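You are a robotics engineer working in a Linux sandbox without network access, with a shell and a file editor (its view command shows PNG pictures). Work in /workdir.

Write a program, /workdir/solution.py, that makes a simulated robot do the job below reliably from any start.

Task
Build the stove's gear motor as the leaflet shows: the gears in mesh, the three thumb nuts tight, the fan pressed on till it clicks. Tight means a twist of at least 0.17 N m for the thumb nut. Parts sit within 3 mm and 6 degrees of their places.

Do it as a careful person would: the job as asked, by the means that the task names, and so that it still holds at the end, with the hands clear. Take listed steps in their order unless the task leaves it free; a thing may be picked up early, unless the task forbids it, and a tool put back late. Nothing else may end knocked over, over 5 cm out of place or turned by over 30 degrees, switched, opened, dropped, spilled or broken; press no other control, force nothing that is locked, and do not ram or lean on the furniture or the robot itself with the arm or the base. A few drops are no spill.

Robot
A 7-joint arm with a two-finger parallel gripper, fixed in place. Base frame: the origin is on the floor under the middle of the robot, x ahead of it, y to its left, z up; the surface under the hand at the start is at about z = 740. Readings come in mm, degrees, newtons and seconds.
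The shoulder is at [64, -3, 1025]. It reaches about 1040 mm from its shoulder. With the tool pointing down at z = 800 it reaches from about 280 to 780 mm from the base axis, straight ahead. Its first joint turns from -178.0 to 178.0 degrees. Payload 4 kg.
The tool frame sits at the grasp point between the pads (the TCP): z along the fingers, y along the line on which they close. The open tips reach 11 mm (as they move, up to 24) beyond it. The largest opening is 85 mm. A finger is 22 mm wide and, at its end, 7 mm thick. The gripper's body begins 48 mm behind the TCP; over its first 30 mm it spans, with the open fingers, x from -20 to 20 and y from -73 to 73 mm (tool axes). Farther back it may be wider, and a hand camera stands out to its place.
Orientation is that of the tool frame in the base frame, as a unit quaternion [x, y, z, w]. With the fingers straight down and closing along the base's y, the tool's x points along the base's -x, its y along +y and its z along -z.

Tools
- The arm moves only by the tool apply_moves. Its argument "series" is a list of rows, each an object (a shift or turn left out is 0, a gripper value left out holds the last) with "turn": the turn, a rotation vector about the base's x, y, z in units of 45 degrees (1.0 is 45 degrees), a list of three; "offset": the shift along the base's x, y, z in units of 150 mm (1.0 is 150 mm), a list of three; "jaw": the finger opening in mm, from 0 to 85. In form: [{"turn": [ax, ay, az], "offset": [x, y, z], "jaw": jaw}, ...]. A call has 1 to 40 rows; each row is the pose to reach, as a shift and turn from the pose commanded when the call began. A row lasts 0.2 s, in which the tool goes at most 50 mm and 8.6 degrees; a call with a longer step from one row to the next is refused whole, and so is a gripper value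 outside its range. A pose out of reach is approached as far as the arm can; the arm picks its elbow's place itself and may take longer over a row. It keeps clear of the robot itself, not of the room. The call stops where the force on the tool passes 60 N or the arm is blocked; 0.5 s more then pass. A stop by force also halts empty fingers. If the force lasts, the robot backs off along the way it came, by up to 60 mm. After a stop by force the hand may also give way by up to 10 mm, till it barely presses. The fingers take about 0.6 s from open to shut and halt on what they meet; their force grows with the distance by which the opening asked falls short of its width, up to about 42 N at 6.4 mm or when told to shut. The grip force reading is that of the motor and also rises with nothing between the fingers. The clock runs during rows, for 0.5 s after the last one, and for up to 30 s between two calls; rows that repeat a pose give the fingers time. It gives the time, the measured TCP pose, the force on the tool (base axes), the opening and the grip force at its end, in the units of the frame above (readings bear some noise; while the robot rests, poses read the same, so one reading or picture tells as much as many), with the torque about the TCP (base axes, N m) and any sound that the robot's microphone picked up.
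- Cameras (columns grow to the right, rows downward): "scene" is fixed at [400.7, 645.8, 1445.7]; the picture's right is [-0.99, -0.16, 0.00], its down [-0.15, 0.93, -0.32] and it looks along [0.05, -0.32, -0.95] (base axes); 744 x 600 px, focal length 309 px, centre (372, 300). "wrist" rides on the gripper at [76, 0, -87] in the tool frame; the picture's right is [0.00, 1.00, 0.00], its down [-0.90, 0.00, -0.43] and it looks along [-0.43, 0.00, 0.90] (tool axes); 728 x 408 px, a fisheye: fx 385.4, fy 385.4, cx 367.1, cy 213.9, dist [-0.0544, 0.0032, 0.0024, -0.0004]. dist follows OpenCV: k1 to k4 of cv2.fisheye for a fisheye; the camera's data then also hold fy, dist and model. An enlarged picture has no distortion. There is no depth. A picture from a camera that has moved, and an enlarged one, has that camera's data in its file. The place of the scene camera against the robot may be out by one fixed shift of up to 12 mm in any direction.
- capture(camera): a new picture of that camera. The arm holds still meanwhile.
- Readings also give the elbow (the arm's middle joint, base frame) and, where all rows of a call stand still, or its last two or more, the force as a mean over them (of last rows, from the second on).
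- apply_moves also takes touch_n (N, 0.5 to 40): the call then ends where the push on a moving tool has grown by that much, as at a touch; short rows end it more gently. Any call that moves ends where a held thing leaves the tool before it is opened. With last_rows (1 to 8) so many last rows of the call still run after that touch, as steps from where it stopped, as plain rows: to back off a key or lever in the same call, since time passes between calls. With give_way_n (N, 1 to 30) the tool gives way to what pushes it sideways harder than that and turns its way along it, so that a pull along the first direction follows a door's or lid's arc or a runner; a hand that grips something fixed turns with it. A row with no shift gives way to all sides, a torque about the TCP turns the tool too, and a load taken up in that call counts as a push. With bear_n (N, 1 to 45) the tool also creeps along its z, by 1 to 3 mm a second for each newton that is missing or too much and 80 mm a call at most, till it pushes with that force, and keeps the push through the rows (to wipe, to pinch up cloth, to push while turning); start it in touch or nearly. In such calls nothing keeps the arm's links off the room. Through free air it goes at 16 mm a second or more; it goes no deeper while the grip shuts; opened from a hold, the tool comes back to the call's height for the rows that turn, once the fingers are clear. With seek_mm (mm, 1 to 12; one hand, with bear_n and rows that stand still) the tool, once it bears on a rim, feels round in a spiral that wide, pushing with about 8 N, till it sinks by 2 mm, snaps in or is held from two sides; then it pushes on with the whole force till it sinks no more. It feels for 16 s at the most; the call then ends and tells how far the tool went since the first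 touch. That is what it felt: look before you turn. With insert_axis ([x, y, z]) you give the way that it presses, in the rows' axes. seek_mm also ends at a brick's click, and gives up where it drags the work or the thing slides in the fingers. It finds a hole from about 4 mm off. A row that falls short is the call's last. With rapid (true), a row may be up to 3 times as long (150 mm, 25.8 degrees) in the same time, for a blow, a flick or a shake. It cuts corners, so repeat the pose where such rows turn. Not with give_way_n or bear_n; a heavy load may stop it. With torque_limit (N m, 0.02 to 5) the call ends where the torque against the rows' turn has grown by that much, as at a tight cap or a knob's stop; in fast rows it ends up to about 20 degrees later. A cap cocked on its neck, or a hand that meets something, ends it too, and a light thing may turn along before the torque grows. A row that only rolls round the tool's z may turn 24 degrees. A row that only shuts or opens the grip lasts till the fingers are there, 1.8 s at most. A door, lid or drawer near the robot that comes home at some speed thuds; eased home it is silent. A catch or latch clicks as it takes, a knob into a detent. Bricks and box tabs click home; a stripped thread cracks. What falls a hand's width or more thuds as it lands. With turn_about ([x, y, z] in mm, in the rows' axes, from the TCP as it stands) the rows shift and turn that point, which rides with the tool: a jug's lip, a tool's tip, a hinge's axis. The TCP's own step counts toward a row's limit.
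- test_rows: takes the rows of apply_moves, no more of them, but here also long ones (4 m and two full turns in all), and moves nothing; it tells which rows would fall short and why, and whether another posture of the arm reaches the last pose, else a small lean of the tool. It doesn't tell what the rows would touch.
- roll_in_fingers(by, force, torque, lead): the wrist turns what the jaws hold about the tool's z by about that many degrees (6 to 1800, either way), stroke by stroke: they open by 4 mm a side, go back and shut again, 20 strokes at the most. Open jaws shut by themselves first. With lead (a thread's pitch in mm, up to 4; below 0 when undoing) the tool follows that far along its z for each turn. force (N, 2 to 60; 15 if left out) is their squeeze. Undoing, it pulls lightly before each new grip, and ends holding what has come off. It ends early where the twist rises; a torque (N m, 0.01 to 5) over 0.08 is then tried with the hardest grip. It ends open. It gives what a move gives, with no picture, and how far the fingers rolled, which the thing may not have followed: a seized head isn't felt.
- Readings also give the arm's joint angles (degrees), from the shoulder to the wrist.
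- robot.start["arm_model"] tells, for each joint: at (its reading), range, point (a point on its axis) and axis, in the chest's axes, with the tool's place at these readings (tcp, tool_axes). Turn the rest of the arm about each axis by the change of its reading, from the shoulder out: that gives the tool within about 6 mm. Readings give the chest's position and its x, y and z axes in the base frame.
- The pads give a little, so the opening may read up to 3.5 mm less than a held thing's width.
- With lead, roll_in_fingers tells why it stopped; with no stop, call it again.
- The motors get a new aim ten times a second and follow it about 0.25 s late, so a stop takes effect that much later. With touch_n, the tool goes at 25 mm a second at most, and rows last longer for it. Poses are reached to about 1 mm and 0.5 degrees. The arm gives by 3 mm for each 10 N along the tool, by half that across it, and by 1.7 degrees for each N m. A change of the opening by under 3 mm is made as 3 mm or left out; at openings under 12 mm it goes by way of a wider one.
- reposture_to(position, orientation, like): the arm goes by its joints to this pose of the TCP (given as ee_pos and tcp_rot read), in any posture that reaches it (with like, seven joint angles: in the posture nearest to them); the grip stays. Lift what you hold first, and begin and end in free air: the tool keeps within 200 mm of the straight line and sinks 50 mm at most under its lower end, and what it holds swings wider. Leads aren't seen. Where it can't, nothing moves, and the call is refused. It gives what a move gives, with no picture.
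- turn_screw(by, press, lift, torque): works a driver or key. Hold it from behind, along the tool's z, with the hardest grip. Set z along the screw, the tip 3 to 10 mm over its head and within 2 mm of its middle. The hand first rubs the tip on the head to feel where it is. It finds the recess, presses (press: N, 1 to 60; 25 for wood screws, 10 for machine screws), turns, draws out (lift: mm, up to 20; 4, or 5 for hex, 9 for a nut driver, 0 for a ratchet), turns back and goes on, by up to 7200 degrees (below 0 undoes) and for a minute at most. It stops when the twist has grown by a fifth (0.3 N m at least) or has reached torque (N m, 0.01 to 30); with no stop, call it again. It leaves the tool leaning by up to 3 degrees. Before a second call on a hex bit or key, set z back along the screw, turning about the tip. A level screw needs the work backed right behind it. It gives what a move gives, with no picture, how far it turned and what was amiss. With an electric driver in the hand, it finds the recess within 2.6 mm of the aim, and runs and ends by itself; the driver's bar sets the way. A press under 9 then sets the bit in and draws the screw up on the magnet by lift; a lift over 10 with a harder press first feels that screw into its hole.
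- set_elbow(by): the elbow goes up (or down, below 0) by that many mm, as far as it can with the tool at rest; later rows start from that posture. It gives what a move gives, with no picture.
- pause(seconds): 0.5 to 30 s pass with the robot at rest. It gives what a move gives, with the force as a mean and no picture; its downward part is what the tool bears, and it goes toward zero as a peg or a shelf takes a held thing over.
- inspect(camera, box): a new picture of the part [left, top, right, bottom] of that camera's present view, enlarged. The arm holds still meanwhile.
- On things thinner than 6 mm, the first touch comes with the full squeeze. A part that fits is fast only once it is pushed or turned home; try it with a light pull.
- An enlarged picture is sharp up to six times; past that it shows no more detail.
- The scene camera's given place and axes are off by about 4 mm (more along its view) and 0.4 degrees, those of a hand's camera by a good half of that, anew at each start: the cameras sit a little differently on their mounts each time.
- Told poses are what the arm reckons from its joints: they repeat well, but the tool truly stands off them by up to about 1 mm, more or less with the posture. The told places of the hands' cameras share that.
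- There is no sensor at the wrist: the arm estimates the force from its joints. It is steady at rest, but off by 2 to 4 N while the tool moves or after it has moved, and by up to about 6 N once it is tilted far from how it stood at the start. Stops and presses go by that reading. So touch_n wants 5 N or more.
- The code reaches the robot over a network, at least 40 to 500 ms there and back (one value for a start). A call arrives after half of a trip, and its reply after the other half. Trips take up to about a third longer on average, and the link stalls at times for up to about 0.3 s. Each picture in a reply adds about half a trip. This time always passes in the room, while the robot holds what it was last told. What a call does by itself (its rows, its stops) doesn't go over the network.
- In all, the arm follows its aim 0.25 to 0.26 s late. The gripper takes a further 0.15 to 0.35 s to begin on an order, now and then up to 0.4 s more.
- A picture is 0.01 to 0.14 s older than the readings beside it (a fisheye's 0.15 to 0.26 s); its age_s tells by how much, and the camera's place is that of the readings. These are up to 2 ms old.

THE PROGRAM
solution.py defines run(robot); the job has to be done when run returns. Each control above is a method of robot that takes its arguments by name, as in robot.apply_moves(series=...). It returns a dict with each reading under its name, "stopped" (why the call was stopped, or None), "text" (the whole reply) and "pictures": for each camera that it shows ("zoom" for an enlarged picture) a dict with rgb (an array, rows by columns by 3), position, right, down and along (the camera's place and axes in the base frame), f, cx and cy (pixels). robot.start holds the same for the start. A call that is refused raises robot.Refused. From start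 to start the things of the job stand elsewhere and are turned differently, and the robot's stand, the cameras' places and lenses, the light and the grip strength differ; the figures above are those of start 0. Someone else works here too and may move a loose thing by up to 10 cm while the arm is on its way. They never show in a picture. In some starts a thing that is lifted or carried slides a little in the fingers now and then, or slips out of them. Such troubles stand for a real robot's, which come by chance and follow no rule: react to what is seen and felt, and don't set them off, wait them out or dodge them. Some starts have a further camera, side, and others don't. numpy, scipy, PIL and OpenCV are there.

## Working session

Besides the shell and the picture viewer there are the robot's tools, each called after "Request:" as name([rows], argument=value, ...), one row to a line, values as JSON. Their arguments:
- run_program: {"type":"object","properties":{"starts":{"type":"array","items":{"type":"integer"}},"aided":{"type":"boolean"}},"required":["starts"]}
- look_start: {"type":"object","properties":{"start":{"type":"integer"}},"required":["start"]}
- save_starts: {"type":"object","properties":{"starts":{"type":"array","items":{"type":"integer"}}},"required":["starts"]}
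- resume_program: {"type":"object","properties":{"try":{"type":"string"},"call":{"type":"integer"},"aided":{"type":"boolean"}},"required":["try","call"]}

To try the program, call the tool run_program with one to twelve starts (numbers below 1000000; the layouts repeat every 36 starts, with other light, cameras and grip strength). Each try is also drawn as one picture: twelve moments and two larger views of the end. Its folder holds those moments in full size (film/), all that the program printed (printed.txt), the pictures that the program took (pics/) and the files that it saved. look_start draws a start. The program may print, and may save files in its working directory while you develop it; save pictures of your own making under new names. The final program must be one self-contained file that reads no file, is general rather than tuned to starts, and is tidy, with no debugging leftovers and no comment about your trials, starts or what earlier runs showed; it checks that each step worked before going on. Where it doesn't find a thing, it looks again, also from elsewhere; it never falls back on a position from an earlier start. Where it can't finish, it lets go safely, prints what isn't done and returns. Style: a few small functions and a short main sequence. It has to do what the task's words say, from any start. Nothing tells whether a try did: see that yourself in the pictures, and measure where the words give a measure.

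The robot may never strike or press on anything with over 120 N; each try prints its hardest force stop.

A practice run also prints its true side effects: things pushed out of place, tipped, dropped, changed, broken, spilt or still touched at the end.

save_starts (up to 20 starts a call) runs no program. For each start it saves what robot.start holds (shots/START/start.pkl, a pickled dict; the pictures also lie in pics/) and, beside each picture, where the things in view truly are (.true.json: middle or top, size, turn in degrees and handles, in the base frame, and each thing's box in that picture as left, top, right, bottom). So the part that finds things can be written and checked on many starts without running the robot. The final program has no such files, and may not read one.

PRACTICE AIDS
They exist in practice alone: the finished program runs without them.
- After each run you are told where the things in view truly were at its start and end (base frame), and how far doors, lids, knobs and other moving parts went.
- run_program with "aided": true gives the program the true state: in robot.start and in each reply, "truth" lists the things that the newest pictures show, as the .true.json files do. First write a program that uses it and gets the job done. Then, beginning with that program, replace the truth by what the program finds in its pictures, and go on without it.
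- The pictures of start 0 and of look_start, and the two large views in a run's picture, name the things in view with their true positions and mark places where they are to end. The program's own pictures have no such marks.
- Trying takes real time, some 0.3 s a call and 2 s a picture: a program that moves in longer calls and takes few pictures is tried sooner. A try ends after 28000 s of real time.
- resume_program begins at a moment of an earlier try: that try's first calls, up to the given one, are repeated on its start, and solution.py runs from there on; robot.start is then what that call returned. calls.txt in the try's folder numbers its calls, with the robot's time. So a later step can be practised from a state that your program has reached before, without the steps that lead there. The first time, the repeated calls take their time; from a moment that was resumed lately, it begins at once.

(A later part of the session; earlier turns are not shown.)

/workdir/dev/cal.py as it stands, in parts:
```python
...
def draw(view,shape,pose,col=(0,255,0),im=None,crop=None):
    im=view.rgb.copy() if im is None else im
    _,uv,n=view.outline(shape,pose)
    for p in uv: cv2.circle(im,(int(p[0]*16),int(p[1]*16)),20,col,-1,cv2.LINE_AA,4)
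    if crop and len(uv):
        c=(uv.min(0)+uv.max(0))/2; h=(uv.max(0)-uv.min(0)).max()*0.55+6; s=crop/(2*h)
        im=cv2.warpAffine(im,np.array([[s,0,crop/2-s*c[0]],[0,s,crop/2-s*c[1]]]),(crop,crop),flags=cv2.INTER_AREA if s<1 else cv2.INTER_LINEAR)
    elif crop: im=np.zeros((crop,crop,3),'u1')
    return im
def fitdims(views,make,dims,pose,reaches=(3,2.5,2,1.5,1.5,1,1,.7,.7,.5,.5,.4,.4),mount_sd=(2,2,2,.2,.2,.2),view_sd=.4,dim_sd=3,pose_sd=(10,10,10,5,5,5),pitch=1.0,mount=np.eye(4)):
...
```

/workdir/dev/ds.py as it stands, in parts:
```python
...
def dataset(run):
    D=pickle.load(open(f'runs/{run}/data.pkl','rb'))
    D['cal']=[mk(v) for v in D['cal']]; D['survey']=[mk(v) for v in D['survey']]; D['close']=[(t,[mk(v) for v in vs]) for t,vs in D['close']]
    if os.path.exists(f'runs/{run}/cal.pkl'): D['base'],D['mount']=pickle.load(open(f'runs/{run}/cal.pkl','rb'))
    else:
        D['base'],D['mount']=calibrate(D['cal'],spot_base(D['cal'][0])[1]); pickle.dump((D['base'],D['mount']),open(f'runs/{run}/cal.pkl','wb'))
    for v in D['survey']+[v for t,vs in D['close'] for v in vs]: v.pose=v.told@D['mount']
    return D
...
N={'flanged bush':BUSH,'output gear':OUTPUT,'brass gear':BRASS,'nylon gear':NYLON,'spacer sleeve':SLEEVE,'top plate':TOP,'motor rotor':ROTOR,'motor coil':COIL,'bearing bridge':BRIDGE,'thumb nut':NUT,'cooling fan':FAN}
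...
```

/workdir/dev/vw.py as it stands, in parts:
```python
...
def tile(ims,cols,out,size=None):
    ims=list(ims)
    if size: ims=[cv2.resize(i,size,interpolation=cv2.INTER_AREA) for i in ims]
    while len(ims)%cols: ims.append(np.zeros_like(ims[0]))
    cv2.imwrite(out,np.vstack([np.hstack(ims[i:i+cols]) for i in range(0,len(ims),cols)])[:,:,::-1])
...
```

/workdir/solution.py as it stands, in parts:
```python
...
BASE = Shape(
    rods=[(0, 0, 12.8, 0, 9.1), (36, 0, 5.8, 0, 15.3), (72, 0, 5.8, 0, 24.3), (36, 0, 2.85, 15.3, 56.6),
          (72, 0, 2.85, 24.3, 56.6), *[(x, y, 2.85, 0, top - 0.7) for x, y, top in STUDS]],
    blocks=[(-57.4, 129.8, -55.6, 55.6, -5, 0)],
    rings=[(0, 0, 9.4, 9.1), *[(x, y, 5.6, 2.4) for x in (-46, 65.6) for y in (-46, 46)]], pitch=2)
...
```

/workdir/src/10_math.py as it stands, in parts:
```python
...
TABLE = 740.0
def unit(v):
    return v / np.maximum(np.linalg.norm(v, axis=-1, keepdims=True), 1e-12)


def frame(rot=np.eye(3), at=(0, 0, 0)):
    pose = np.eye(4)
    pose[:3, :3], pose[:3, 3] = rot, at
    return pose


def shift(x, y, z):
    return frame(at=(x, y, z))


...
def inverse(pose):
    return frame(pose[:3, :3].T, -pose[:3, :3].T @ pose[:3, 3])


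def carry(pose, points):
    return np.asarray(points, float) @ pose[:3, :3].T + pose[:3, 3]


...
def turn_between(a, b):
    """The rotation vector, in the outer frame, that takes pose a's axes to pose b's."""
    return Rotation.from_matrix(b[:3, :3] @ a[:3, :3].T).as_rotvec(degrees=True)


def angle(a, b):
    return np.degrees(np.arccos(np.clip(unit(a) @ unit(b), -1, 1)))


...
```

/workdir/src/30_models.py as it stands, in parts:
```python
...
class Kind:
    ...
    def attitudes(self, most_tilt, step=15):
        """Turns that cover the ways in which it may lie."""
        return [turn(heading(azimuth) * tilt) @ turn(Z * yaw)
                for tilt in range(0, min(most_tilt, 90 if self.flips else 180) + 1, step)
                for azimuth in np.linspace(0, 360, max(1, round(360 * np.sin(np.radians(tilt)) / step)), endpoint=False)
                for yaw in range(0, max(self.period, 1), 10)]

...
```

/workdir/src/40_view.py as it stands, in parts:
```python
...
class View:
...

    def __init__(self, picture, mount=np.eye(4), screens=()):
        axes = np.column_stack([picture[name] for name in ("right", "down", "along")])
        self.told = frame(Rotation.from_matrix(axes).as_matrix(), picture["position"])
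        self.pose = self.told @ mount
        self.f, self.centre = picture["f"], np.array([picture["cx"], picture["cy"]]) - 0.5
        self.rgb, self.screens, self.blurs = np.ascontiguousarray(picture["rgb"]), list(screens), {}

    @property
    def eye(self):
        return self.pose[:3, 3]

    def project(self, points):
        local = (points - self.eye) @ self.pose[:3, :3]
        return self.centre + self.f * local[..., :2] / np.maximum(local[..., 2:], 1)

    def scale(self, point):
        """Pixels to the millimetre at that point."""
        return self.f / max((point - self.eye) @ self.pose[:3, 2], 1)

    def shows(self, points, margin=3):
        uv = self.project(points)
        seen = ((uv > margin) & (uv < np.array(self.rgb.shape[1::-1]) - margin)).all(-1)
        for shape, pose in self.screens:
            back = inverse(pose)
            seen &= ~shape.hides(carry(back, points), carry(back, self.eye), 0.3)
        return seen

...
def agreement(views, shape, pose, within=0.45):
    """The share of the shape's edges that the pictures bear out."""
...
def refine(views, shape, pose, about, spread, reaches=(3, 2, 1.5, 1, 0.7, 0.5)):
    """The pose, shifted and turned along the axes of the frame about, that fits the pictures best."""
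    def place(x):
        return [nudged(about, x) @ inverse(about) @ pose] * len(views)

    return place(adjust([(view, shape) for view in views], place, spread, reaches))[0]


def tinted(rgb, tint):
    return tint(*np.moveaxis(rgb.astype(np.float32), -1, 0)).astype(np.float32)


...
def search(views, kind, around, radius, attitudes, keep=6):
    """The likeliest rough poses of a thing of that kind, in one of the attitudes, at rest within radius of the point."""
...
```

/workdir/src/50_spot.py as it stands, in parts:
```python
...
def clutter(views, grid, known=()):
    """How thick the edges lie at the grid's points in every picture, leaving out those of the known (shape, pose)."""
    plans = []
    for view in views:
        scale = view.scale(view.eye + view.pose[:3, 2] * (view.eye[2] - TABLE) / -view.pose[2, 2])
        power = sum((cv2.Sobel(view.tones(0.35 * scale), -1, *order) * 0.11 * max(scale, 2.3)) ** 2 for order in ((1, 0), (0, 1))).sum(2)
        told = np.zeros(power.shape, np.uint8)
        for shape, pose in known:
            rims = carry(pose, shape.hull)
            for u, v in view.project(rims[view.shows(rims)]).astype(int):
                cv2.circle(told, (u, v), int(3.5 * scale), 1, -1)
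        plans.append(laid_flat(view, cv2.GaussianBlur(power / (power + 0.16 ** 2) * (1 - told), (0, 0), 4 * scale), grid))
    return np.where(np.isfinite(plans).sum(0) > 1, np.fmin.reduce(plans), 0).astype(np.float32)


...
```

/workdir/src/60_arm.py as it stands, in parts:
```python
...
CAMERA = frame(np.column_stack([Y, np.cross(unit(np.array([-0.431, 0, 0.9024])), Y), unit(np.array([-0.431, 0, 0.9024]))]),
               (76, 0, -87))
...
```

View /workdir/view/a.png

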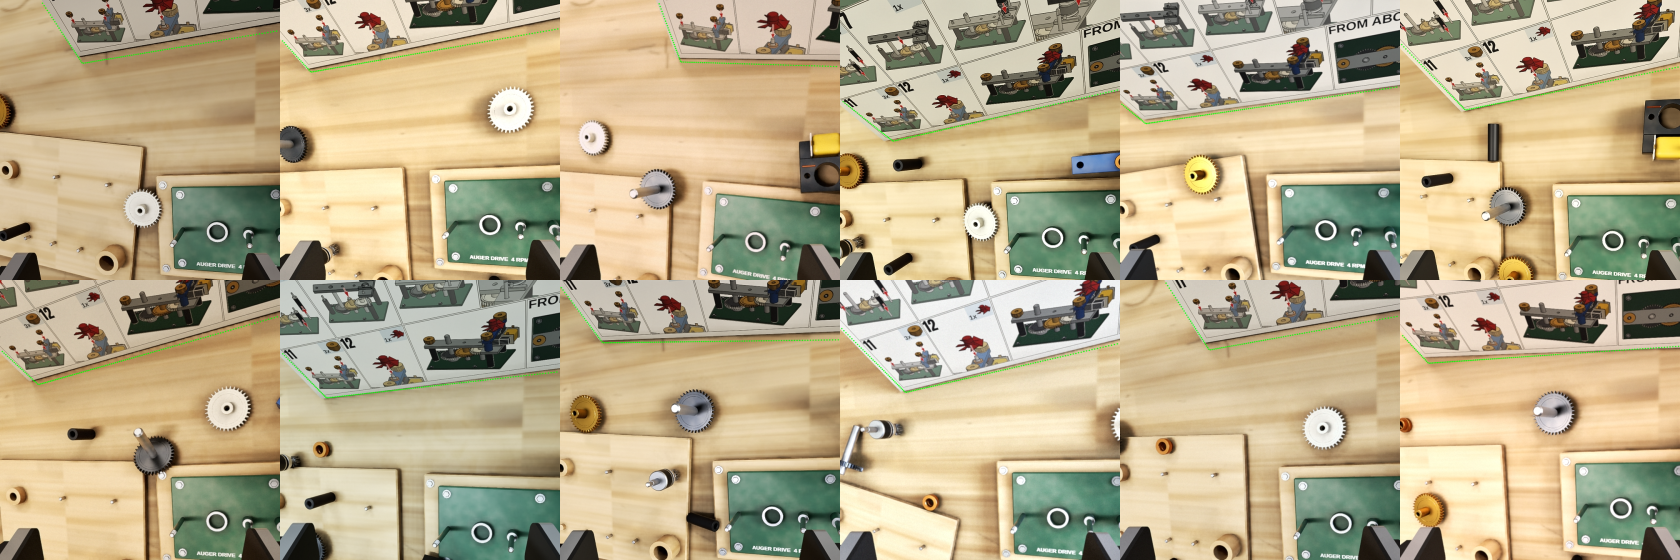

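```bash
cd /workdir; cat >> src/50_spot.py <<'E'


def tint_share(views, kind, pose):
    shares = []
    for view in views:
        points = carry(pose, kind.flesh)
        u, v = view.project(points[view.shows(points)]).astype(int).T
        shares.extend(tinted(view.rgb[v, u], kind.tint))
    return sum(shares) / (len(shares) + 1)


def fit(views, kind, spot, most_tilt):
    """The best pose for a part of that kind over the spot, and how well the pictures bear it out."""
    views = sorted((view for view in views if view.shows(spot[None], 25)[0]),
                   key=lambda view: angle(spot - view.eye, view.middle))[:3]
    fits = [(0, None)]
    for pose in search(views, kind, spot, kind.size / 2 + 5, kind.attitudes(most_tilt), 3) if len(views) > 1 else []:
        pose = refine(views, kind.shape, pose, shift(*carry(pose, kind.middle)), (10, 10, 10, 15, 15, 15),
                      (kind.size / 25 + 1, 2, 1.5, 1, 0.7, 0.5))
        fits.append((agreement(views, kind.shape, pose), pose, tint_share(views, kind, pose)))
    return max(fits, key=lambda f: f[0])
E
python - <<'E'
s=open('/workdir/src/40_view.py').read()
s=s.replace('''    def project(self''','''    @property
    def middle(self):
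        """The direction in which the picture's middle lies."""
        return unit(self.pose[:3, :3] @ [*(np.array(self.rgb.shape[1::-1]) / 2 - self.centre), self.f])

    def project(self''')
open('/workdir/src/40_view.py','w').write(s)
s=open('/workdir/src/50_spot.py').read()
s=s.replace("view.scale(view.eye + view.pose[:3, 2] * (view.eye[2] - TABLE) / -view.pose[2, 2])","view.scale(view.eye + view.middle * (view.eye[2] - TABLE) / -view.middle[2])")
open('/workdir/src/50_spot.py','w').write(s)
E
cat > dev/t8.py <<'E'
exec(open('dev/ds.py').read())
cv2.setNumThreads(1)
for s in sys.argv[1:]:
    D=dataset(f'011_start{s}'); t0=time.time()
    for t in D['truth']:
        if t['name'] not in N: continue
        k=N[t['name']]; spot=np.array([*t['centre'][:2],756.])+(4,-3,0)
        t1=time.time(); r=fit(D['survey'],k,spot,180 if not k.period else 90 if k is BRIDGE else 0 if k is TOP else 30); t1=time.time()-t1
        others=sorted([(*fit(D['survey'],o,spot,0),o.name) for o in N.values() if o is not k and not o.period],key=lambda f:-f[0])[0]
        P=r[1]
        print(s,f'{k.name:11s} {r[0]:.2f} tint {r[2]:.2f} err',np.round(carry(P,k.middle)-t['centre'],1),f'tilt {angle(P[:3,2],Z):.0f}/{t["tilt"]} {t1:.1f}s | {others[-1]} {others[0]:.2f} {others[2]:.2f}',flush=True)
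E
export OMP_NUM_THREADS=1 OPENBLAS_NUM_THREADS=1; (python dev/t8.py 29 10 4 21 > view/o1.txt 2>&1 & python dev/t8.py 7 13 27 35 > view/o2.txt 2>&1; wait); cat view/o1.txt view/o2.txt | sort -k2,2 -s
```

```text
29 brass gear  0.51 tint 0.52 err [ 1.  -0.3 -9.7] tilt 176/0 0.2s | output gear 0.32 0.31
10 brass gear  0.68 tint 0.89 err [ -0.1  -0.5 -10.5] tilt 174/0 0.3s | output gear 0.37 0.06
4 brass gear  0.40 tint 0.56 err [ 0.3  2.2 -3.5] tilt 161/0 0.2s | output gear 0.39 0.00
21 brass gear  0.54 tint 0.78 err [-0.1 -0.8 -0.4] tilt 1/0 0.4s | output gear 0.42 0.04
7 brass gear  0.68 tint 0.48 err [-0.5  0.5 -7.8] tilt 172/4 0.2s | nut 0.40 0.61
13 brass gear  0.60 tint 0.48 err [-0.6 -0.2 -8.3] tilt 168/3 0.2s | nut 0.36 0.69
27 brass gear  0.44 tint 0.84 err [-1.2 -0.3 -0.7] tilt 3/0 0.3s | output gear 0.41 0.02
35 brass gear  0.64 tint 0.76 err [  0.3  -1.  -12.1] tilt 179/0 0.3s | nylon gear 0.37 0.00
29 bridge      0.65 tint 0.98 err [-0.5  1.2 -0. ] tilt 0/0 2.6s | sleeve 0.28 0.25
10 bridge      0.77 tint 0.97 err [ 0.3 -0.6 -1.4] tilt 87/88 2.0s | brass gear 0.19 0.00
4 bridge      0.77 tint 0.95 err [ 0.   0.8 -0.7] tilt 0/0 2.8s | nut 0.29 0.26
21 bridge      0.79 tint 0.93 err [ 0.5 -0.7  1.1] tilt 1/0 1.9s | sleeve 0.34 0.49
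7 bridge      0.66 tint 0.95 err [-0.4  1.7 -2. ] tilt 0/0 2.6s | sleeve 0.38 0.52
13 bridge      0.81 tint 0.97 err [ 0.4 -1.  -0.7] tilt 0/0 2.5s | sleeve 0.44 0.22
27 bridge      0.52 tint 0.97 err [-0.6 -0.5  5.8] tilt 6/0 1.9s | sleeve 0.32 0.56
35 bridge      0.76 tint 0.98 err [ 0.1 -1.  -1.5] tilt 11/11 2.8s | sleeve 0.31 0.28
29 bush        0.54 tint 0.96 err [ 0.4  1.2 -0.4] tilt 3/0 0.6s | nut 0.46 0.97
10 bush        0.71 tint 0.90 err [ 0.6 -0.5  0.9] tilt 2/0 0.4s | nut 0.53 0.90
4 bush        0.80 tint 0.73 err [ 0.3  0.8 -1.3] tilt 178/180 0.4s | nut 0.49 0.71
21 bush        0.70 tint 0.93 err [ 0.3 -0.1 -1.4] tilt 1/0 0.6s | nut 0.51 0.95
7 bush        0.77 tint 0.96 err [-0.8  0.7 -1.6] tilt 81/80 0.4s | nut 0.40 0.84
13 bush        0.71 tint 0.77 err [ 0.6 -0.1 -1.1] tilt 2/0 0.5s | nut 0.53 0.82
27 bush        0.57 tint 0.84 err [ 1.2  1.3 -0.5] tilt 3/0 0.4s | nut 0.52 0.69
35 bush        0.77 tint 0.61 err [ 0.2 -1.2 -0.4] tilt 178/180 0.5s | nut 0.41 0.59
29 coil        0.49 tint 0.52 err [ 0.6 -0.3  1.9] tilt 10/8 0.8s | nut 0.36 0.98
10 coil        0.64 tint 0.64 err [-0.4 -0.7  0.5] tilt 16/14 0.8s | nut 0.37 0.98
4 coil        0.50 tint 0.86 err [-0.3  0.1 -2.9] tilt 9/11 1.2s | nut 0.32 0.95
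21 coil        0.75 tint 0.88 err [ 1.2 -0.7 -2. ] tilt 8/8 1.2s | nut 0.35 0.85
7 coil        0.63 tint 0.84 err [-0.8  1.8 -0.3] tilt 13/15 1.1s | nylon gear 0.28 0.54
13 coil        0.74 tint 0.70 err [ 0.8 -0.8 -2.6] tilt 7/8 1.2s | nut 0.36 0.95
27 coil        0.43 tint 0.89 err [-2.2  0.1  1.1] tilt 2/6 1.1s | nut 0.31 0.95
35 coil        0.70 tint 0.76 err [-0.3 -0.9 -0.9] tilt 23/23 0.8s | sleeve 0.33 0.95
29 fan         0.77 tint 0.90 err [ 1.1 -0.3  0.6] tilt 1/0 0.2s | bush 0.35 0.90
10 fan         0.66 tint 0.74 err [ 0.5  0.6 -3.6] tilt 21/21 0.3s | nut 0.32 0.82
4 fan         0.74 tint 0.95 err [-0.4  1.2 -2.4] tilt 1/0 0.2s | bush 0.34 0.90
21 fan         0.74 tint 0.95 err [ 0.6 -0.2 -2.1] tilt 1/0 0.2s | bush 0.34 0.96
7 fan         0.76 tint 0.95 err [ 0.1  1.7 -0.9] tilt 0/0 0.2s | bush 0.43 0.86
13 fan         0.45 tint 0.90 err [ 0.7 -1.4 -0.3] tilt 8/0 0.3s | bush 0.35 0.88
27 fan         0.64 tint 0.95 err [-2.2 -0.1 -0.8] tilt 3/0 0.2s | sleeve 0.44 0.59
35 fan         0.71 tint 0.95 err [-0.5 -1.3 -2.1] tilt 1/0 0.2s | sleeve 0.30 0.10
29 nut         0.58 tint 0.99 err [ 0.6 -0.4 -5.2] tilt 4/0 0.5s | bush 0.32 0.97
29 nut         0.82 tint 0.47 err [ 0.7 -0.7  1.7] tilt 3/0 0.3s | bush 0.44 0.65
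29 nut         0.54 tint 0.89 err [ 0.1 -0.1  1.9] tilt 3/0 0.4s | bush 0.39 0.97
10 nut         0.65 tint 0.64 err [ 0.  -0.6 -1.8] tilt 1/0 0.6s | bush 0.40 0.66
10 nut         0.78 tint 0.93 err [-0.4  0.6 -2.8] tilt 6/0 0.5s | bush 0.41 0.92
10 nut         0.63 tint 0.99 err [-0.8 -0.4 -1. ] tilt 3/0 0.5s | bush 0.32 0.97
4 nut         0.72 tint 0.59 err [-0.4  1.3 -1.4] tilt 3/0 0.6s | bush 0.40 0.58
4 nut         0.71 tint 0.99 err [-0.2  0.9 -2.2] tilt 5/0 0.5s | bush 0.45 0.99
4 nut         0.77 tint 0.84 err [ 0.4  1.1 -1.4] tilt 2/0 0.5s | bush 0.45 0.86
21 nut         0.72 tint 0.49 err [ 0.9 -0.4 -0.8] tilt 2/0 0.4s | bush 0.46 0.49
21 nut         0.73 tint 0.60 err [ 0.6  0.4 -1.6] tilt 2/0 0.5s | bush 0.47 0.63
21 nut         0.64 tint 0.97 err [-0.3 -0.  -0. ] tilt 48/49 0.5s | bush 0.28 0.96
7 nut         0.69 tint 0.63 err [-0.1  0.7 -1.2] tilt 3/0 0.5s | bush 0.51 0.73
7 nut         0.70 tint 0.82 err [0.2 1.6 1.9] tilt 6/0 0.3s | bush 0.54 0.82
7 nut         0.73 tint 0.66 err [-0.4  0.8 -1.3] tilt 2/0 0.5s | bush 0.43 0.66
13 nut         0.78 tint 0.96 err [-0.2 -0.6 -1.1] tilt 2/0 0.5s | bush 0.44 0.99
13 nut         0.68 tint 0.66 err [ 0.2 -1.1 -1.5] tilt 4/0 0.5s | bush 0.44 0.67
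13 nut         0.67 tint 0.86 err [ 1.5 -1.3 -1.2] tilt 62/63 0.3s | bush 0.42 0.84
27 nut         0.75 tint 0.98 err [-2.9  1.2  0.6] tilt 3/0 0.3s | bush 0.47 0.98
27 nut         0.50 tint 0.44 err [-1.7  1.4  1.1] tilt 16/0 0.5s | bush 0.33 0.45
27 nut         0.68 tint 0.49 err [-2.   0.3  1. ] tilt 4/0 0.3s | bush 0.41 0.49
35 nut         0.76 tint 0.81 err [ 0.5 -1.2 -1.9] tilt 2/0 0.5s | bush 0.40 0.81
35 nut         0.76 tint 0.99 err [ 0.1 -1.9 -1.9] tilt 3/0 0.5s | bush 0.36 0.99
35 nut         0.66 tint 0.90 err [-0.5 -1.8 -2. ] tilt 3/0 0.4s | bush 0.45 0.92
29 nylon gear  0.57 tint 0.97 err [ 1.1 -0.1 -1.2] tilt 177/0 0.3s | sleeve 0.37 0.00
10 nylon gear  0.55 tint 0.97 err [-0.8 -1.  -2.8] tilt 172/0 0.3s | brass gear 0.29 0.00
4 nylon gear  0.66 tint 0.97 err [ 0.4  1.4 -4.9] tilt 178/0 0.3s | brass gear 0.26 0.00
21 nylon gear  0.80 tint 0.95 err [ 0.4  0.4 -4.3] tilt 179/0 0.3s | brass gear 0.32 0.00
7 nylon gear  0.79 tint 0.97 err [-0.1  0.9 -4.8] tilt 173/8 0.3s | brass gear 0.36 0.00
13 nylon gear  0.64 tint 0.92 err [ 0.4 -0.5 -5.3] tilt 179/0 0.3s | output gear 0.22 0.79
27 nylon gear  0.52 tint 0.97 err [-2.4 -1.2 -0.8] tilt 164/0 0.3s | brass gear 0.29 0.00
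35 nylon gear  0.71 tint 0.97 err [ 0.5 -1.2 -4.9] tilt 179/0 0.3s | brass gear 0.33 0.00
29 output gear 0.35 tint 0.67 err [-0.6  0.6 -0.2] tilt 111/111 0.4s | bush 0.29 0.01
10 output gear 0.57 tint 0.97 err [-1.  -1.1 -2.5] tilt 0/0 0.3s | nylon gear 0.37 0.96
4 output gear 0.37 tint 0.73 err [ -0.4   0.  -10.2] tilt 0/0 0.4s | sleeve 0.31 0.64
21 output gear 0.64 tint 0.63 err [ 0.1 -0.  -1.6] tilt 29/29 0.3s | sleeve 0.29 0.76
7 output gear 0.55 tint 0.72 err [-0.3  0.8 -2.1] tilt 0/0 0.4s | nylon gear 0.36 0.86
13 output gear 0.64 tint 0.71 err [ 0.8 -0.5 -1.5] tilt 0/0 0.4s | nylon gear 0.38 0.84
27 output gear 0.45 tint 0.97 err [-0.7  1.1  0.3] tilt 0/0 0.3s | brass gear 0.36 0.00
35 output gear 0.55 tint 0.89 err [ 0.  -1.8 -1.6] tilt 0/0 0.3s | nut 0.35 0.16
29 rotor       0.51 tint 0.87 err [0.9 0.5 1.1] tilt 179/0 0.4s | nut 0.42 0.14
10 rotor       0.50 tint 0.84 err [-0.1 -1.   1.9] tilt 177/0 0.4s | nut 0.50 0.11
4 rotor       0.46 tint 0.80 err [-0.7  0.9  1.7] tilt 170/0 0.3s | nut 0.46 0.33
21 rotor       0.50 tint 0.68 err [0.7 0.1 2.9] tilt 179/0 0.4s | nut 0.48 0.42
7 rotor       0.53 tint 0.75 err [0.4 0.9 2.4] tilt 178/0 0.4s | bush 0.41 0.40
13 rotor       0.59 tint 0.90 err [ 1.4 -0.8  2.7] tilt 177/0 0.3s | nut 0.47 0.29
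27 rotor       0.42 tint 0.81 err [-1.2 -1.7  2.3] tilt 179/0 0.4s | sleeve 0.38 0.53
35 rotor       0.47 tint 0.80 err [ 0.3 -1.4  1.5] tilt 177/0 0.4s | nut 0.45 0.30
29 sleeve      0.77 tint 0.98 err [ 0.8  0.6 -1.3] tilt 0/0 0.1s | nut 0.22 0.12
29 sleeve      0.65 tint 0.98 err [-0.2  0.9 -2.8] tilt 90/90 0.1s | nut 0.25 0.43
29 sleeve      0.45 tint 0.98 err [ 0.9  0.9 -0.7] tilt 1/0 0.2s | nylon gear 0.21 0.03
10 sleeve      0.80 tint 0.98 err [ 0.  -0.3  1. ] tilt 0/0 0.1s | nut 0.27 0.20
10 sleeve      0.72 tint 0.98 err [ 0.2 -0.3 -1.5] tilt 0/0 0.2s | nut 0.25 0.19
10 sleeve      0.65 tint 0.98 err [-1.1 -0.2 -1.1] tilt 0/0 0.2s | bush 0.20 0.49
4 sleeve      0.63 tint 0.98 err [ 0.1  0.3 -2.1] tilt 0/0 0.2s | rotor 0.61 0.76
4 sleeve      0.71 tint 0.98 err [ 0.1  1.1 -1.5] tilt 0/0 0.2s | nut 0.23 0.47
4 sleeve      0.71 tint 0.98 err [ 0.3  1.6 -1.5] tilt 0/0 0.2s | nut 0.26 0.45
21 sleeve      0.88 tint 0.98 err [ 0.6 -0.3 -0.3] tilt 0/0 0.2s | nut 0.29 0.52
21 sleeve      0.68 tint 0.98 err [ 0.8 -0.  -0.7] tilt 0/0 0.2s | nut 0.25 0.63
21 sleeve      0.78 tint 0.98 err [ 0.3 -0.3 -1. ] tilt 1/0 0.2s | nut 0.25 0.45
7 sleeve      0.78 tint 0.98 err [0.  0.9 0.4] tilt 0/0 0.1s | bush 0.35 0.61
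7 sleeve      0.83 tint 0.98 err [-0.5  1.3 -0.3] tilt 0/0 0.2s | bush 0.27 0.59
7 sleeve      0.65 tint 0.98 err [-0.5  1.  -1. ] tilt 0/0 0.2s | bush 0.22 0.55
13 sleeve      0.71 tint 0.93 err [ 0.   0.1 -1.3] tilt 0/0 0.2s | nut 0.24 0.32
13 sleeve      0.51 tint 0.95 err [-1.3  0.9 -1. ] tilt 89/90 0.2s | rotor 0.34 0.41
13 sleeve      0.87 tint 0.98 err [ 0.7 -0.5 -0.8] tilt 0/0 0.2s | nut 0.26 0.26
27 sleeve      0.75 tint 0.88 err [-1.7 -1.3  0.3] tilt 91/90 0.1s | nut 0.34 0.14
27 sleeve      0.53 tint 0.98 err [ 2.  -2.4  9.1] tilt 2/0 0.1s | nut 0.28 0.14
27 sleeve      0.40 tint 0.98 err [-2.8  0.9 -3.2] tilt 73/64 0.2s | nut 0.26 0.23
35 sleeve      0.69 tint 0.98 err [ 0.4 -0.9 -0.8] tilt 0/0 0.2s | nut 0.21 0.42
35 sleeve      0.71 tint 0.98 err [ 0.1 -1.1 -0.5] tilt 0/0 0.1s | nut 0.27 0.31
35 sleeve      0.84 tint 0.98 err [ 0.3 -1.1 -0.3] tilt 0/0 0.1s | nut 0.33 0.39
29 top plate   0.50 tint 0.98 err [ 1.7 -1.  -2.3] tilt 1/0 0.4s | bush 0.15 0.00
10 top plate   0.53 tint 0.98 err [ 0.7  0.1 -3.1] tilt 1/0 0.4s | nut 0.21 0.03
4 top plate   0.55 tint 0.98 err [-0.1  0.6 -1.4] tilt 2/0 0.4s | nut 0.20 0.01
21 top plate   0.71 tint 0.98 err [ 1.3 -0.5 -3. ] tilt 0/0 0.4s | nut 0.14 0.04
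7 top plate   0.82 tint 0.98 err [ 0.4  1.6 -2.6] tilt 1/0 0.4s | sleeve 0.27 0.27
13 top plate   0.45 tint 0.98 err [ 1.  -1.  -3.8] tilt 2/0 0.3s | nut 0.19 0.16
27 top plate   0.31 tint 0.98 err [-1.1  0.4 -8.6] tilt 2/0 0.4s | nut 0.15 0.03
35 top plate   0.66 tint 0.98 err [ 0.3 -1.8 -2.3] tilt 0/0 0.4s | brass gear 0.16 0.22
```

```bash
cd /workdir; cat > dev/t9.py <<'E'
exec(open('dev/ds.py').read())
np.set_printoptions(suppress=True,linewidth=200)
for s in (27,7,21):
    D=dataset(f'011_start{s}')
    A=np.array([[*(inverse(v.tool)@v.told)[:3,3],*turn_between(CAMERA,inverse(v.tool)@v.told)] for v in D['cal']+D['survey']])
    print(s,np.round(A.mean(0),2),np.round(A.std(0),2),np.round(abs(A-A.mean(0)).max(0),2))
    print(' mount',np.round(D['mount'][:3,3],2),np.round(turn_between(np.eye(4),D['mount']),2),'tilt',round(angle(D['base'][:3,2],Z),2),[round(agreement([v],BASE,D['base']),2) for v in D['cal']])
    # residual image shift of the base in each view
    for v in D['cal']+D['survey']:
        if v.shows(carry(D['base'],BASE.points)).mean()>.3:
            ab=frame(v.pose[:3,:3],carry(D['base'],(36,0,10)))
            P=refine([v],BASE,D['base'],ab,(3,3,3,.01,.01,.5))
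            print('  ',np.round((inverse(ab)@P@inverse(D['base'])@ab)[:3,3],2),round(agreement([v],BASE,P),2),end=';')
    print()
E
python dev/t9.py 2>&1 | sed 's/np.float64//g'; cat runs/011_start27/calls.txt | head -12 | cut -c1-200
```

```text
27 [ 75.67  -0.88 -86.36   0.08   0.12  -0.06] [0.46 0.49 0.35 0.06 0.07 0.05] [1.35 1.63 0.67 0.19 0.14 0.13]
 mount [-0.39  0.46  0.7 ] [-0.04  0.08 -0.06] tilt 0.07 [(0.28), (0.2), (0.51), (0.31)]
   [ 0.41 -1.11 -0.82] 0.8;   [ 0.63 -1.3  -1.25] 0.78;   [-0.28  0.64  0.48] 0.79;   [-0.79 -0.76 -0.62] 0.71;   [-0.82 -1.96 -1.46] 0.71;   [-2.07 -0.17  1.98] 0.72;   [ 0.42  2.31 -4.16] 0.58;   [0.12 0.46 0.75] 0.31;   [1.   2.54 1.16] 0.81;   [1.71 0.66 0.13] 0.64;   [ 1.11 -0.57  0.64] 0.76;   [ 1.38 -1.4   3.91] 0.47;
7 [ 75.31  -0.52 -86.64   0.05   0.05   0.01] [0.39 0.39 0.34 0.07 0.05 0.05] [1.35 1.31 0.67 0.2  0.11 0.08]
 mount [-0.02 -2.21  5.5 ] [-0.15 -0.2  -0.09] tilt 0.04 [(0.34), (0.6), (0.19), (0.38)]
   [ 1.29  1.27 -5.13] 0.76;   [ 1.03  1.4  -5.87] 0.74;   [ 1.03  1.03 -2.94] 0.58;   [ 0.78  1.58 -3.17] 0.66;   [-1.2   0.33  0.65] 0.68;   [-0.86  0.57 -0.64] 0.77;   [ 0.43  1.3  -0.45] 0.83;   [-0.31  0.65  1.34] 0.84;   [ 0.27 -0.01  0.37] 0.89;   [0.7  0.06 0.18] 0.76;   [-0.44 -0.31  0.49] 0.8;   [-1.39 -0.7   0.67] 0.72;
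21 [ 75.92   0.63 -86.17  -0.     0.1   -0.05] [0.36 0.42 0.38 0.05 0.06 0.05] [0.75 1.12 0.79 0.1  0.13 0.09]
 mount [0.65 0.1  0.28] [ 0.21 -0.03 -0.07] tilt 0.09 [(0.37), (0.28), (0.45), (0.33)]
   [-0.47  0.87 -0.63] 0.76;   [-0.56  0.98  0.39] 0.71;   [-0.41  1.21 -0.08] 0.78;   [-0.59  1.39 -1.03] 0.72;   [-0.3   0.14  1.4 ] 0.66;   [-0.19  0.3   0.59] 0.72;   [ 0.78  0.34 -0.19] 0.7;   [-0.15 -0.02  0.86] 0.76;   [-0.04  0.13 -0.32] 0.82;   [ 0.83 -0.28  0.15] 0.67;   [-0.42 -0.41  0.74] 0.74;   [-0.63 -0.15  1.44] 0.66;
1 9.0 s reposture_to
2 10.9 s apply_moves
3 11.1 s inspect
4 14.2 s apply_moves
5 14.4 s inspect
6 18.7 s apply_moves
7 20.0 s apply_moves
8 20.2 s inspect
9 27.3 s apply_moves
10 27.5 s inspect
11 32.8 s apply_moves
12 33.0 s inspect
```

```bash
cd /workdir; cat > dev/t10.py <<'E'
exec(open('dev/ds.py').read())
D=dataset('010_start24'); ims=[]
for name in ('output gear','brass gear','nylon gear','motor rotor'):
    t,vs=[c for c in D['close'] if c[0]['name']==name][0]; k=N[name]
    P=shift(*t['centre'])@shift(*-k.middle); P=refine(vs,k.shape,P,P,(5,5,5,1,1,1))
    print(name,np.round(P[:3,3],1),[round(agreement([v],k.shape,P),2) for v in vs])
    for v in vs[:3]: ims.append(draw(v,k.sketch if 0 else k.shape,P,col=(255,0,255),crop=440))
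    while len(ims)%3: ims.append(ims[-1])
tile(ims,4,'view/a.png')
E
sed -i 's/),20,col,-1/),11,col,-1/' dev/cal.py; python dev/t10.py 2>&1 | sed 's/np.float64//g'
```

```text
output gear [172. 330. 740.] [(0.61), (0.58), (0.31)]
brass gear [560.9 371.  739.9] [(0.78), (0.72), (0.67)]
nylon gear [107.9 397.  739.4] [(0.52), (0.47), (0.27)]
motor rotor [288.1 201.3 740.2] [(0.71), (0.76), (0.48)]
```

View /workdir/view/a.png

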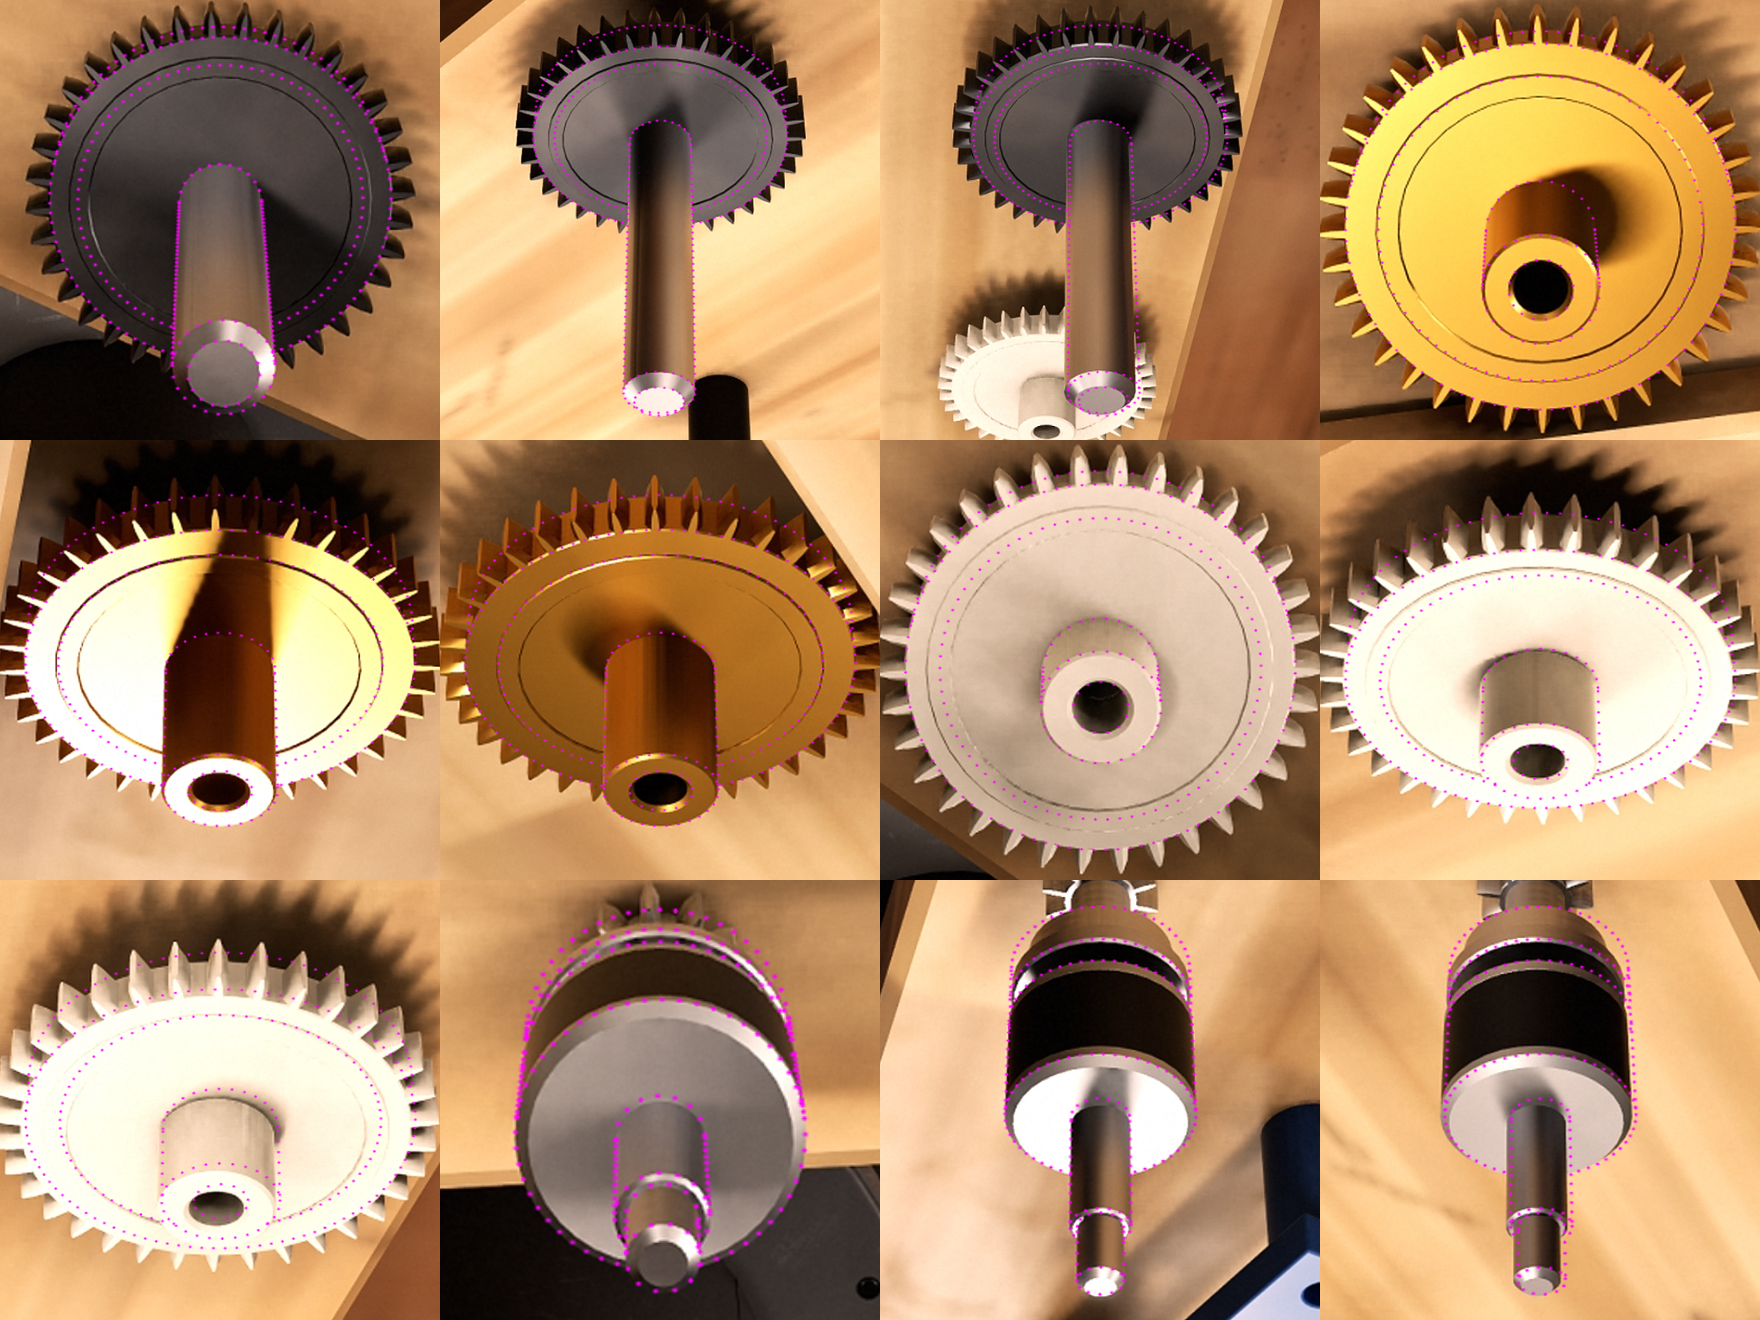

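```bash
cd /workdir; cat > dev/t10.py <<'E'
exec(open('dev/ds.py').read())
D=dataset('010_start24'); ims=[]
def g(d): return dict(rods=[(0,0,d.hub,d.over,d.top)],cores=[(0,0,d.root,d.under,d.over)],rings=[(0,0,d.root,d.over),(0,0,d.root,d.under),(0,0,d.e1,d.over),(0,0,d.e2,d.over),(0,0,d.bore,d.top+(d.up if hasattr(d,'up') else .3))])
M={'output gear':(g,dict(hub=6,over=19.3,top=78.1,root=24.7,under=11.5,e1=19.1,e2=22,bore=4.14,up=1.8)),
'brass gear':(g,dict(hub=6.93,over=15.3,top=35,root=24.8,under=8.5,e1=17.9,e2=20.6,bore=3.7)),
'nylon gear':(g,dict(hub=6.93,over=14.3,top=25.9,root=23.4,under=7.5,e1=17.9,e2=20.5,bore=3.2)),
'motor rotor':(lambda d:dict(rods=[(0,0,d.rt,d.z5,d.h),(0,0,d.rs,d.z4+d.c,d.z5),(0,0,d.r,d.z3,d.z4),(0,0,d.r,d.z1,d.z2)],cores=[(0,0,11,28,34),(0,0,9,20,28),(0,0,4.5,0,20)],rings=[(0,0,d.rc,d.z4+d.c),(0,0,d.r+.01,d.zb),(0,0,d.r2,d.h+1),(0,0,d.rb,d.z0)]),dict(rt=2.97,h=77.7,z5=69.3,rs=3.94,z4=51.1,z3=34.1,r=12.88,z2=30,z1=27.5,z0=19.5,rb=10,rc=11.8,c=1,zb=35.8,r2=2)),
'flanged bush':(lambda d:dict(rods=[(0,0,d.r0,0,d.z1),(0,0,d.r1,d.z1,d.h)],rings=[(0,0,d.rb,d.h+.3)]),dict(r0=8.85,r1=11.9,z1=7.4,h=13.7,rb=7.1)),
'thumb nut':(lambda d:dict(rods=[(0,0,d.r0,0,d.z1),(0,0,d.r1,d.z1,d.h)],rings=[(0,0,d.rb,d.h+.1)]),dict(r0=8,r1=12.5,z1=5,h=14.2,rb=3.5)),
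'spacer sleeve':(lambda d:dict(rods=[(0,0,d.r,0,d.h)],rings=[(0,0,d.rb,d.h+.1),]),dict(r=7.93,h=49.9,rb=4))}
for name,(mk_,dims) in M.items():
    t,vs=[c for c in D['close'] if c[0]['name']==name][0]; k=N[name]
    P=shift(*t['centre'])@shift(*-k.middle); P[2,3]=t['foot_top_z'][0]
    print(name); sh,P,_=fitdims(vs,mk_,dims,P,mount=D['mount'],mount_sd=[.01]*6,pose_sd=(2,2,.01,.05,.05,.01),view_sd=.3,reaches=(1.2,1,1,.7,.7,.5,.5,.4,.4,.3,.3),dim_sd=1)
    for v in (vs[0],vs[1]): ims.append(draw(v,sh,P,col=(255,0,255),crop=400))
tile(ims[6:],4,'view/a.png')
E
python dev/t10.py 2>&1 | sed 's/np.float64//g'
```

```text
output gear
hub=5.98(0.03), over=19.24(0.27), top=78.05(0.25), root=24.68(0.05), under=12.07(0.31), e1=19.13(0.05), e2=21.95(0.05), bore=4.14(0.07), up=1.80(0.15)
 pose [172.2 330.1 740. ] tilt 0.01 yaw -0.0 mount [ 0. -0. -0.  0.  0. -0.] agree [0.8, 0.72, 0.74]
brass gear
hub=6.94(0.05), over=15.19(0.26), top=34.78(0.26), root=24.78(0.05), under=9.16(0.32), e1=17.82(0.05), e2=20.68(0.05), bore=3.82(0.09)
 pose [561.  370.9 740. ] tilt 0.0 yaw 0.0 mount [ 0. -0. -0.  0.  0. -0.] agree [0.82, 0.72, 0.67]
nylon gear
hub=6.90(0.07), over=14.05(0.26), top=25.59(0.29), root=23.43(0.05), under=8.33(0.30), e1=17.90(0.07), e2=20.76(0.07), bore=3.20(0.15)
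 pose [107.8 397.2 740. ] tilt 0.0 yaw -0.0 mount [ 0.  0.  0. -0.  0. -0.] agree [0.61, 0.53, 0.45]
motor rotor
rt=2.98(0.06), h=77.77(0.23), z5=69.39(0.24), rs=3.95(0.05), z4=51.20(0.23), z3=34.24(0.25), r=12.90(0.04), z2=30.74(0.27), z1=27.44(0.36), z0=19.80(0.81), rb=9.71(0.54), rc=11.73(0.05), c=1.25(0.12), zb=36.05(0.25), r2=1.99(0.13)
 pose [288.2 201.3 740. ] tilt 0.0 yaw -0.0 mount [ 0. -0. -0.  0.  0. -0.] agree [0.79, 0.86, 0.86]
flanged bush
r0=8.82(0.19), r1=11.90(0.05), z1=7.41(0.26), h=13.66(0.22), rb=7.12(0.07)
 pose [265.4 580.6 752. ] tilt 0.0 yaw -0.0 mount [ 0.  0. -0. -0.  0. -0.] agree [0.71, 0.76, 0.85]
thumb nut
r0=8.01(0.25), r1=12.47(0.06), z1=4.96(0.23), h=14.12(0.21), rb=3.31(0.23)
 pose [776.2 -73.3 740. ] tilt 0.0 yaw 0.0 mount [ 0.  0. -0. -0.  0. -0.] agree [0.84, 0.74, 0.83]
spacer sleeve
r=7.93(0.03), h=49.85(0.19), rb=4.39(0.11)
 pose [343.5 250.6 740. ] tilt 0.0 yaw 0.0 mount [ 0.  0.  0. -0.  0. -0.] agree [0.84, 0.88, 0.87]
```

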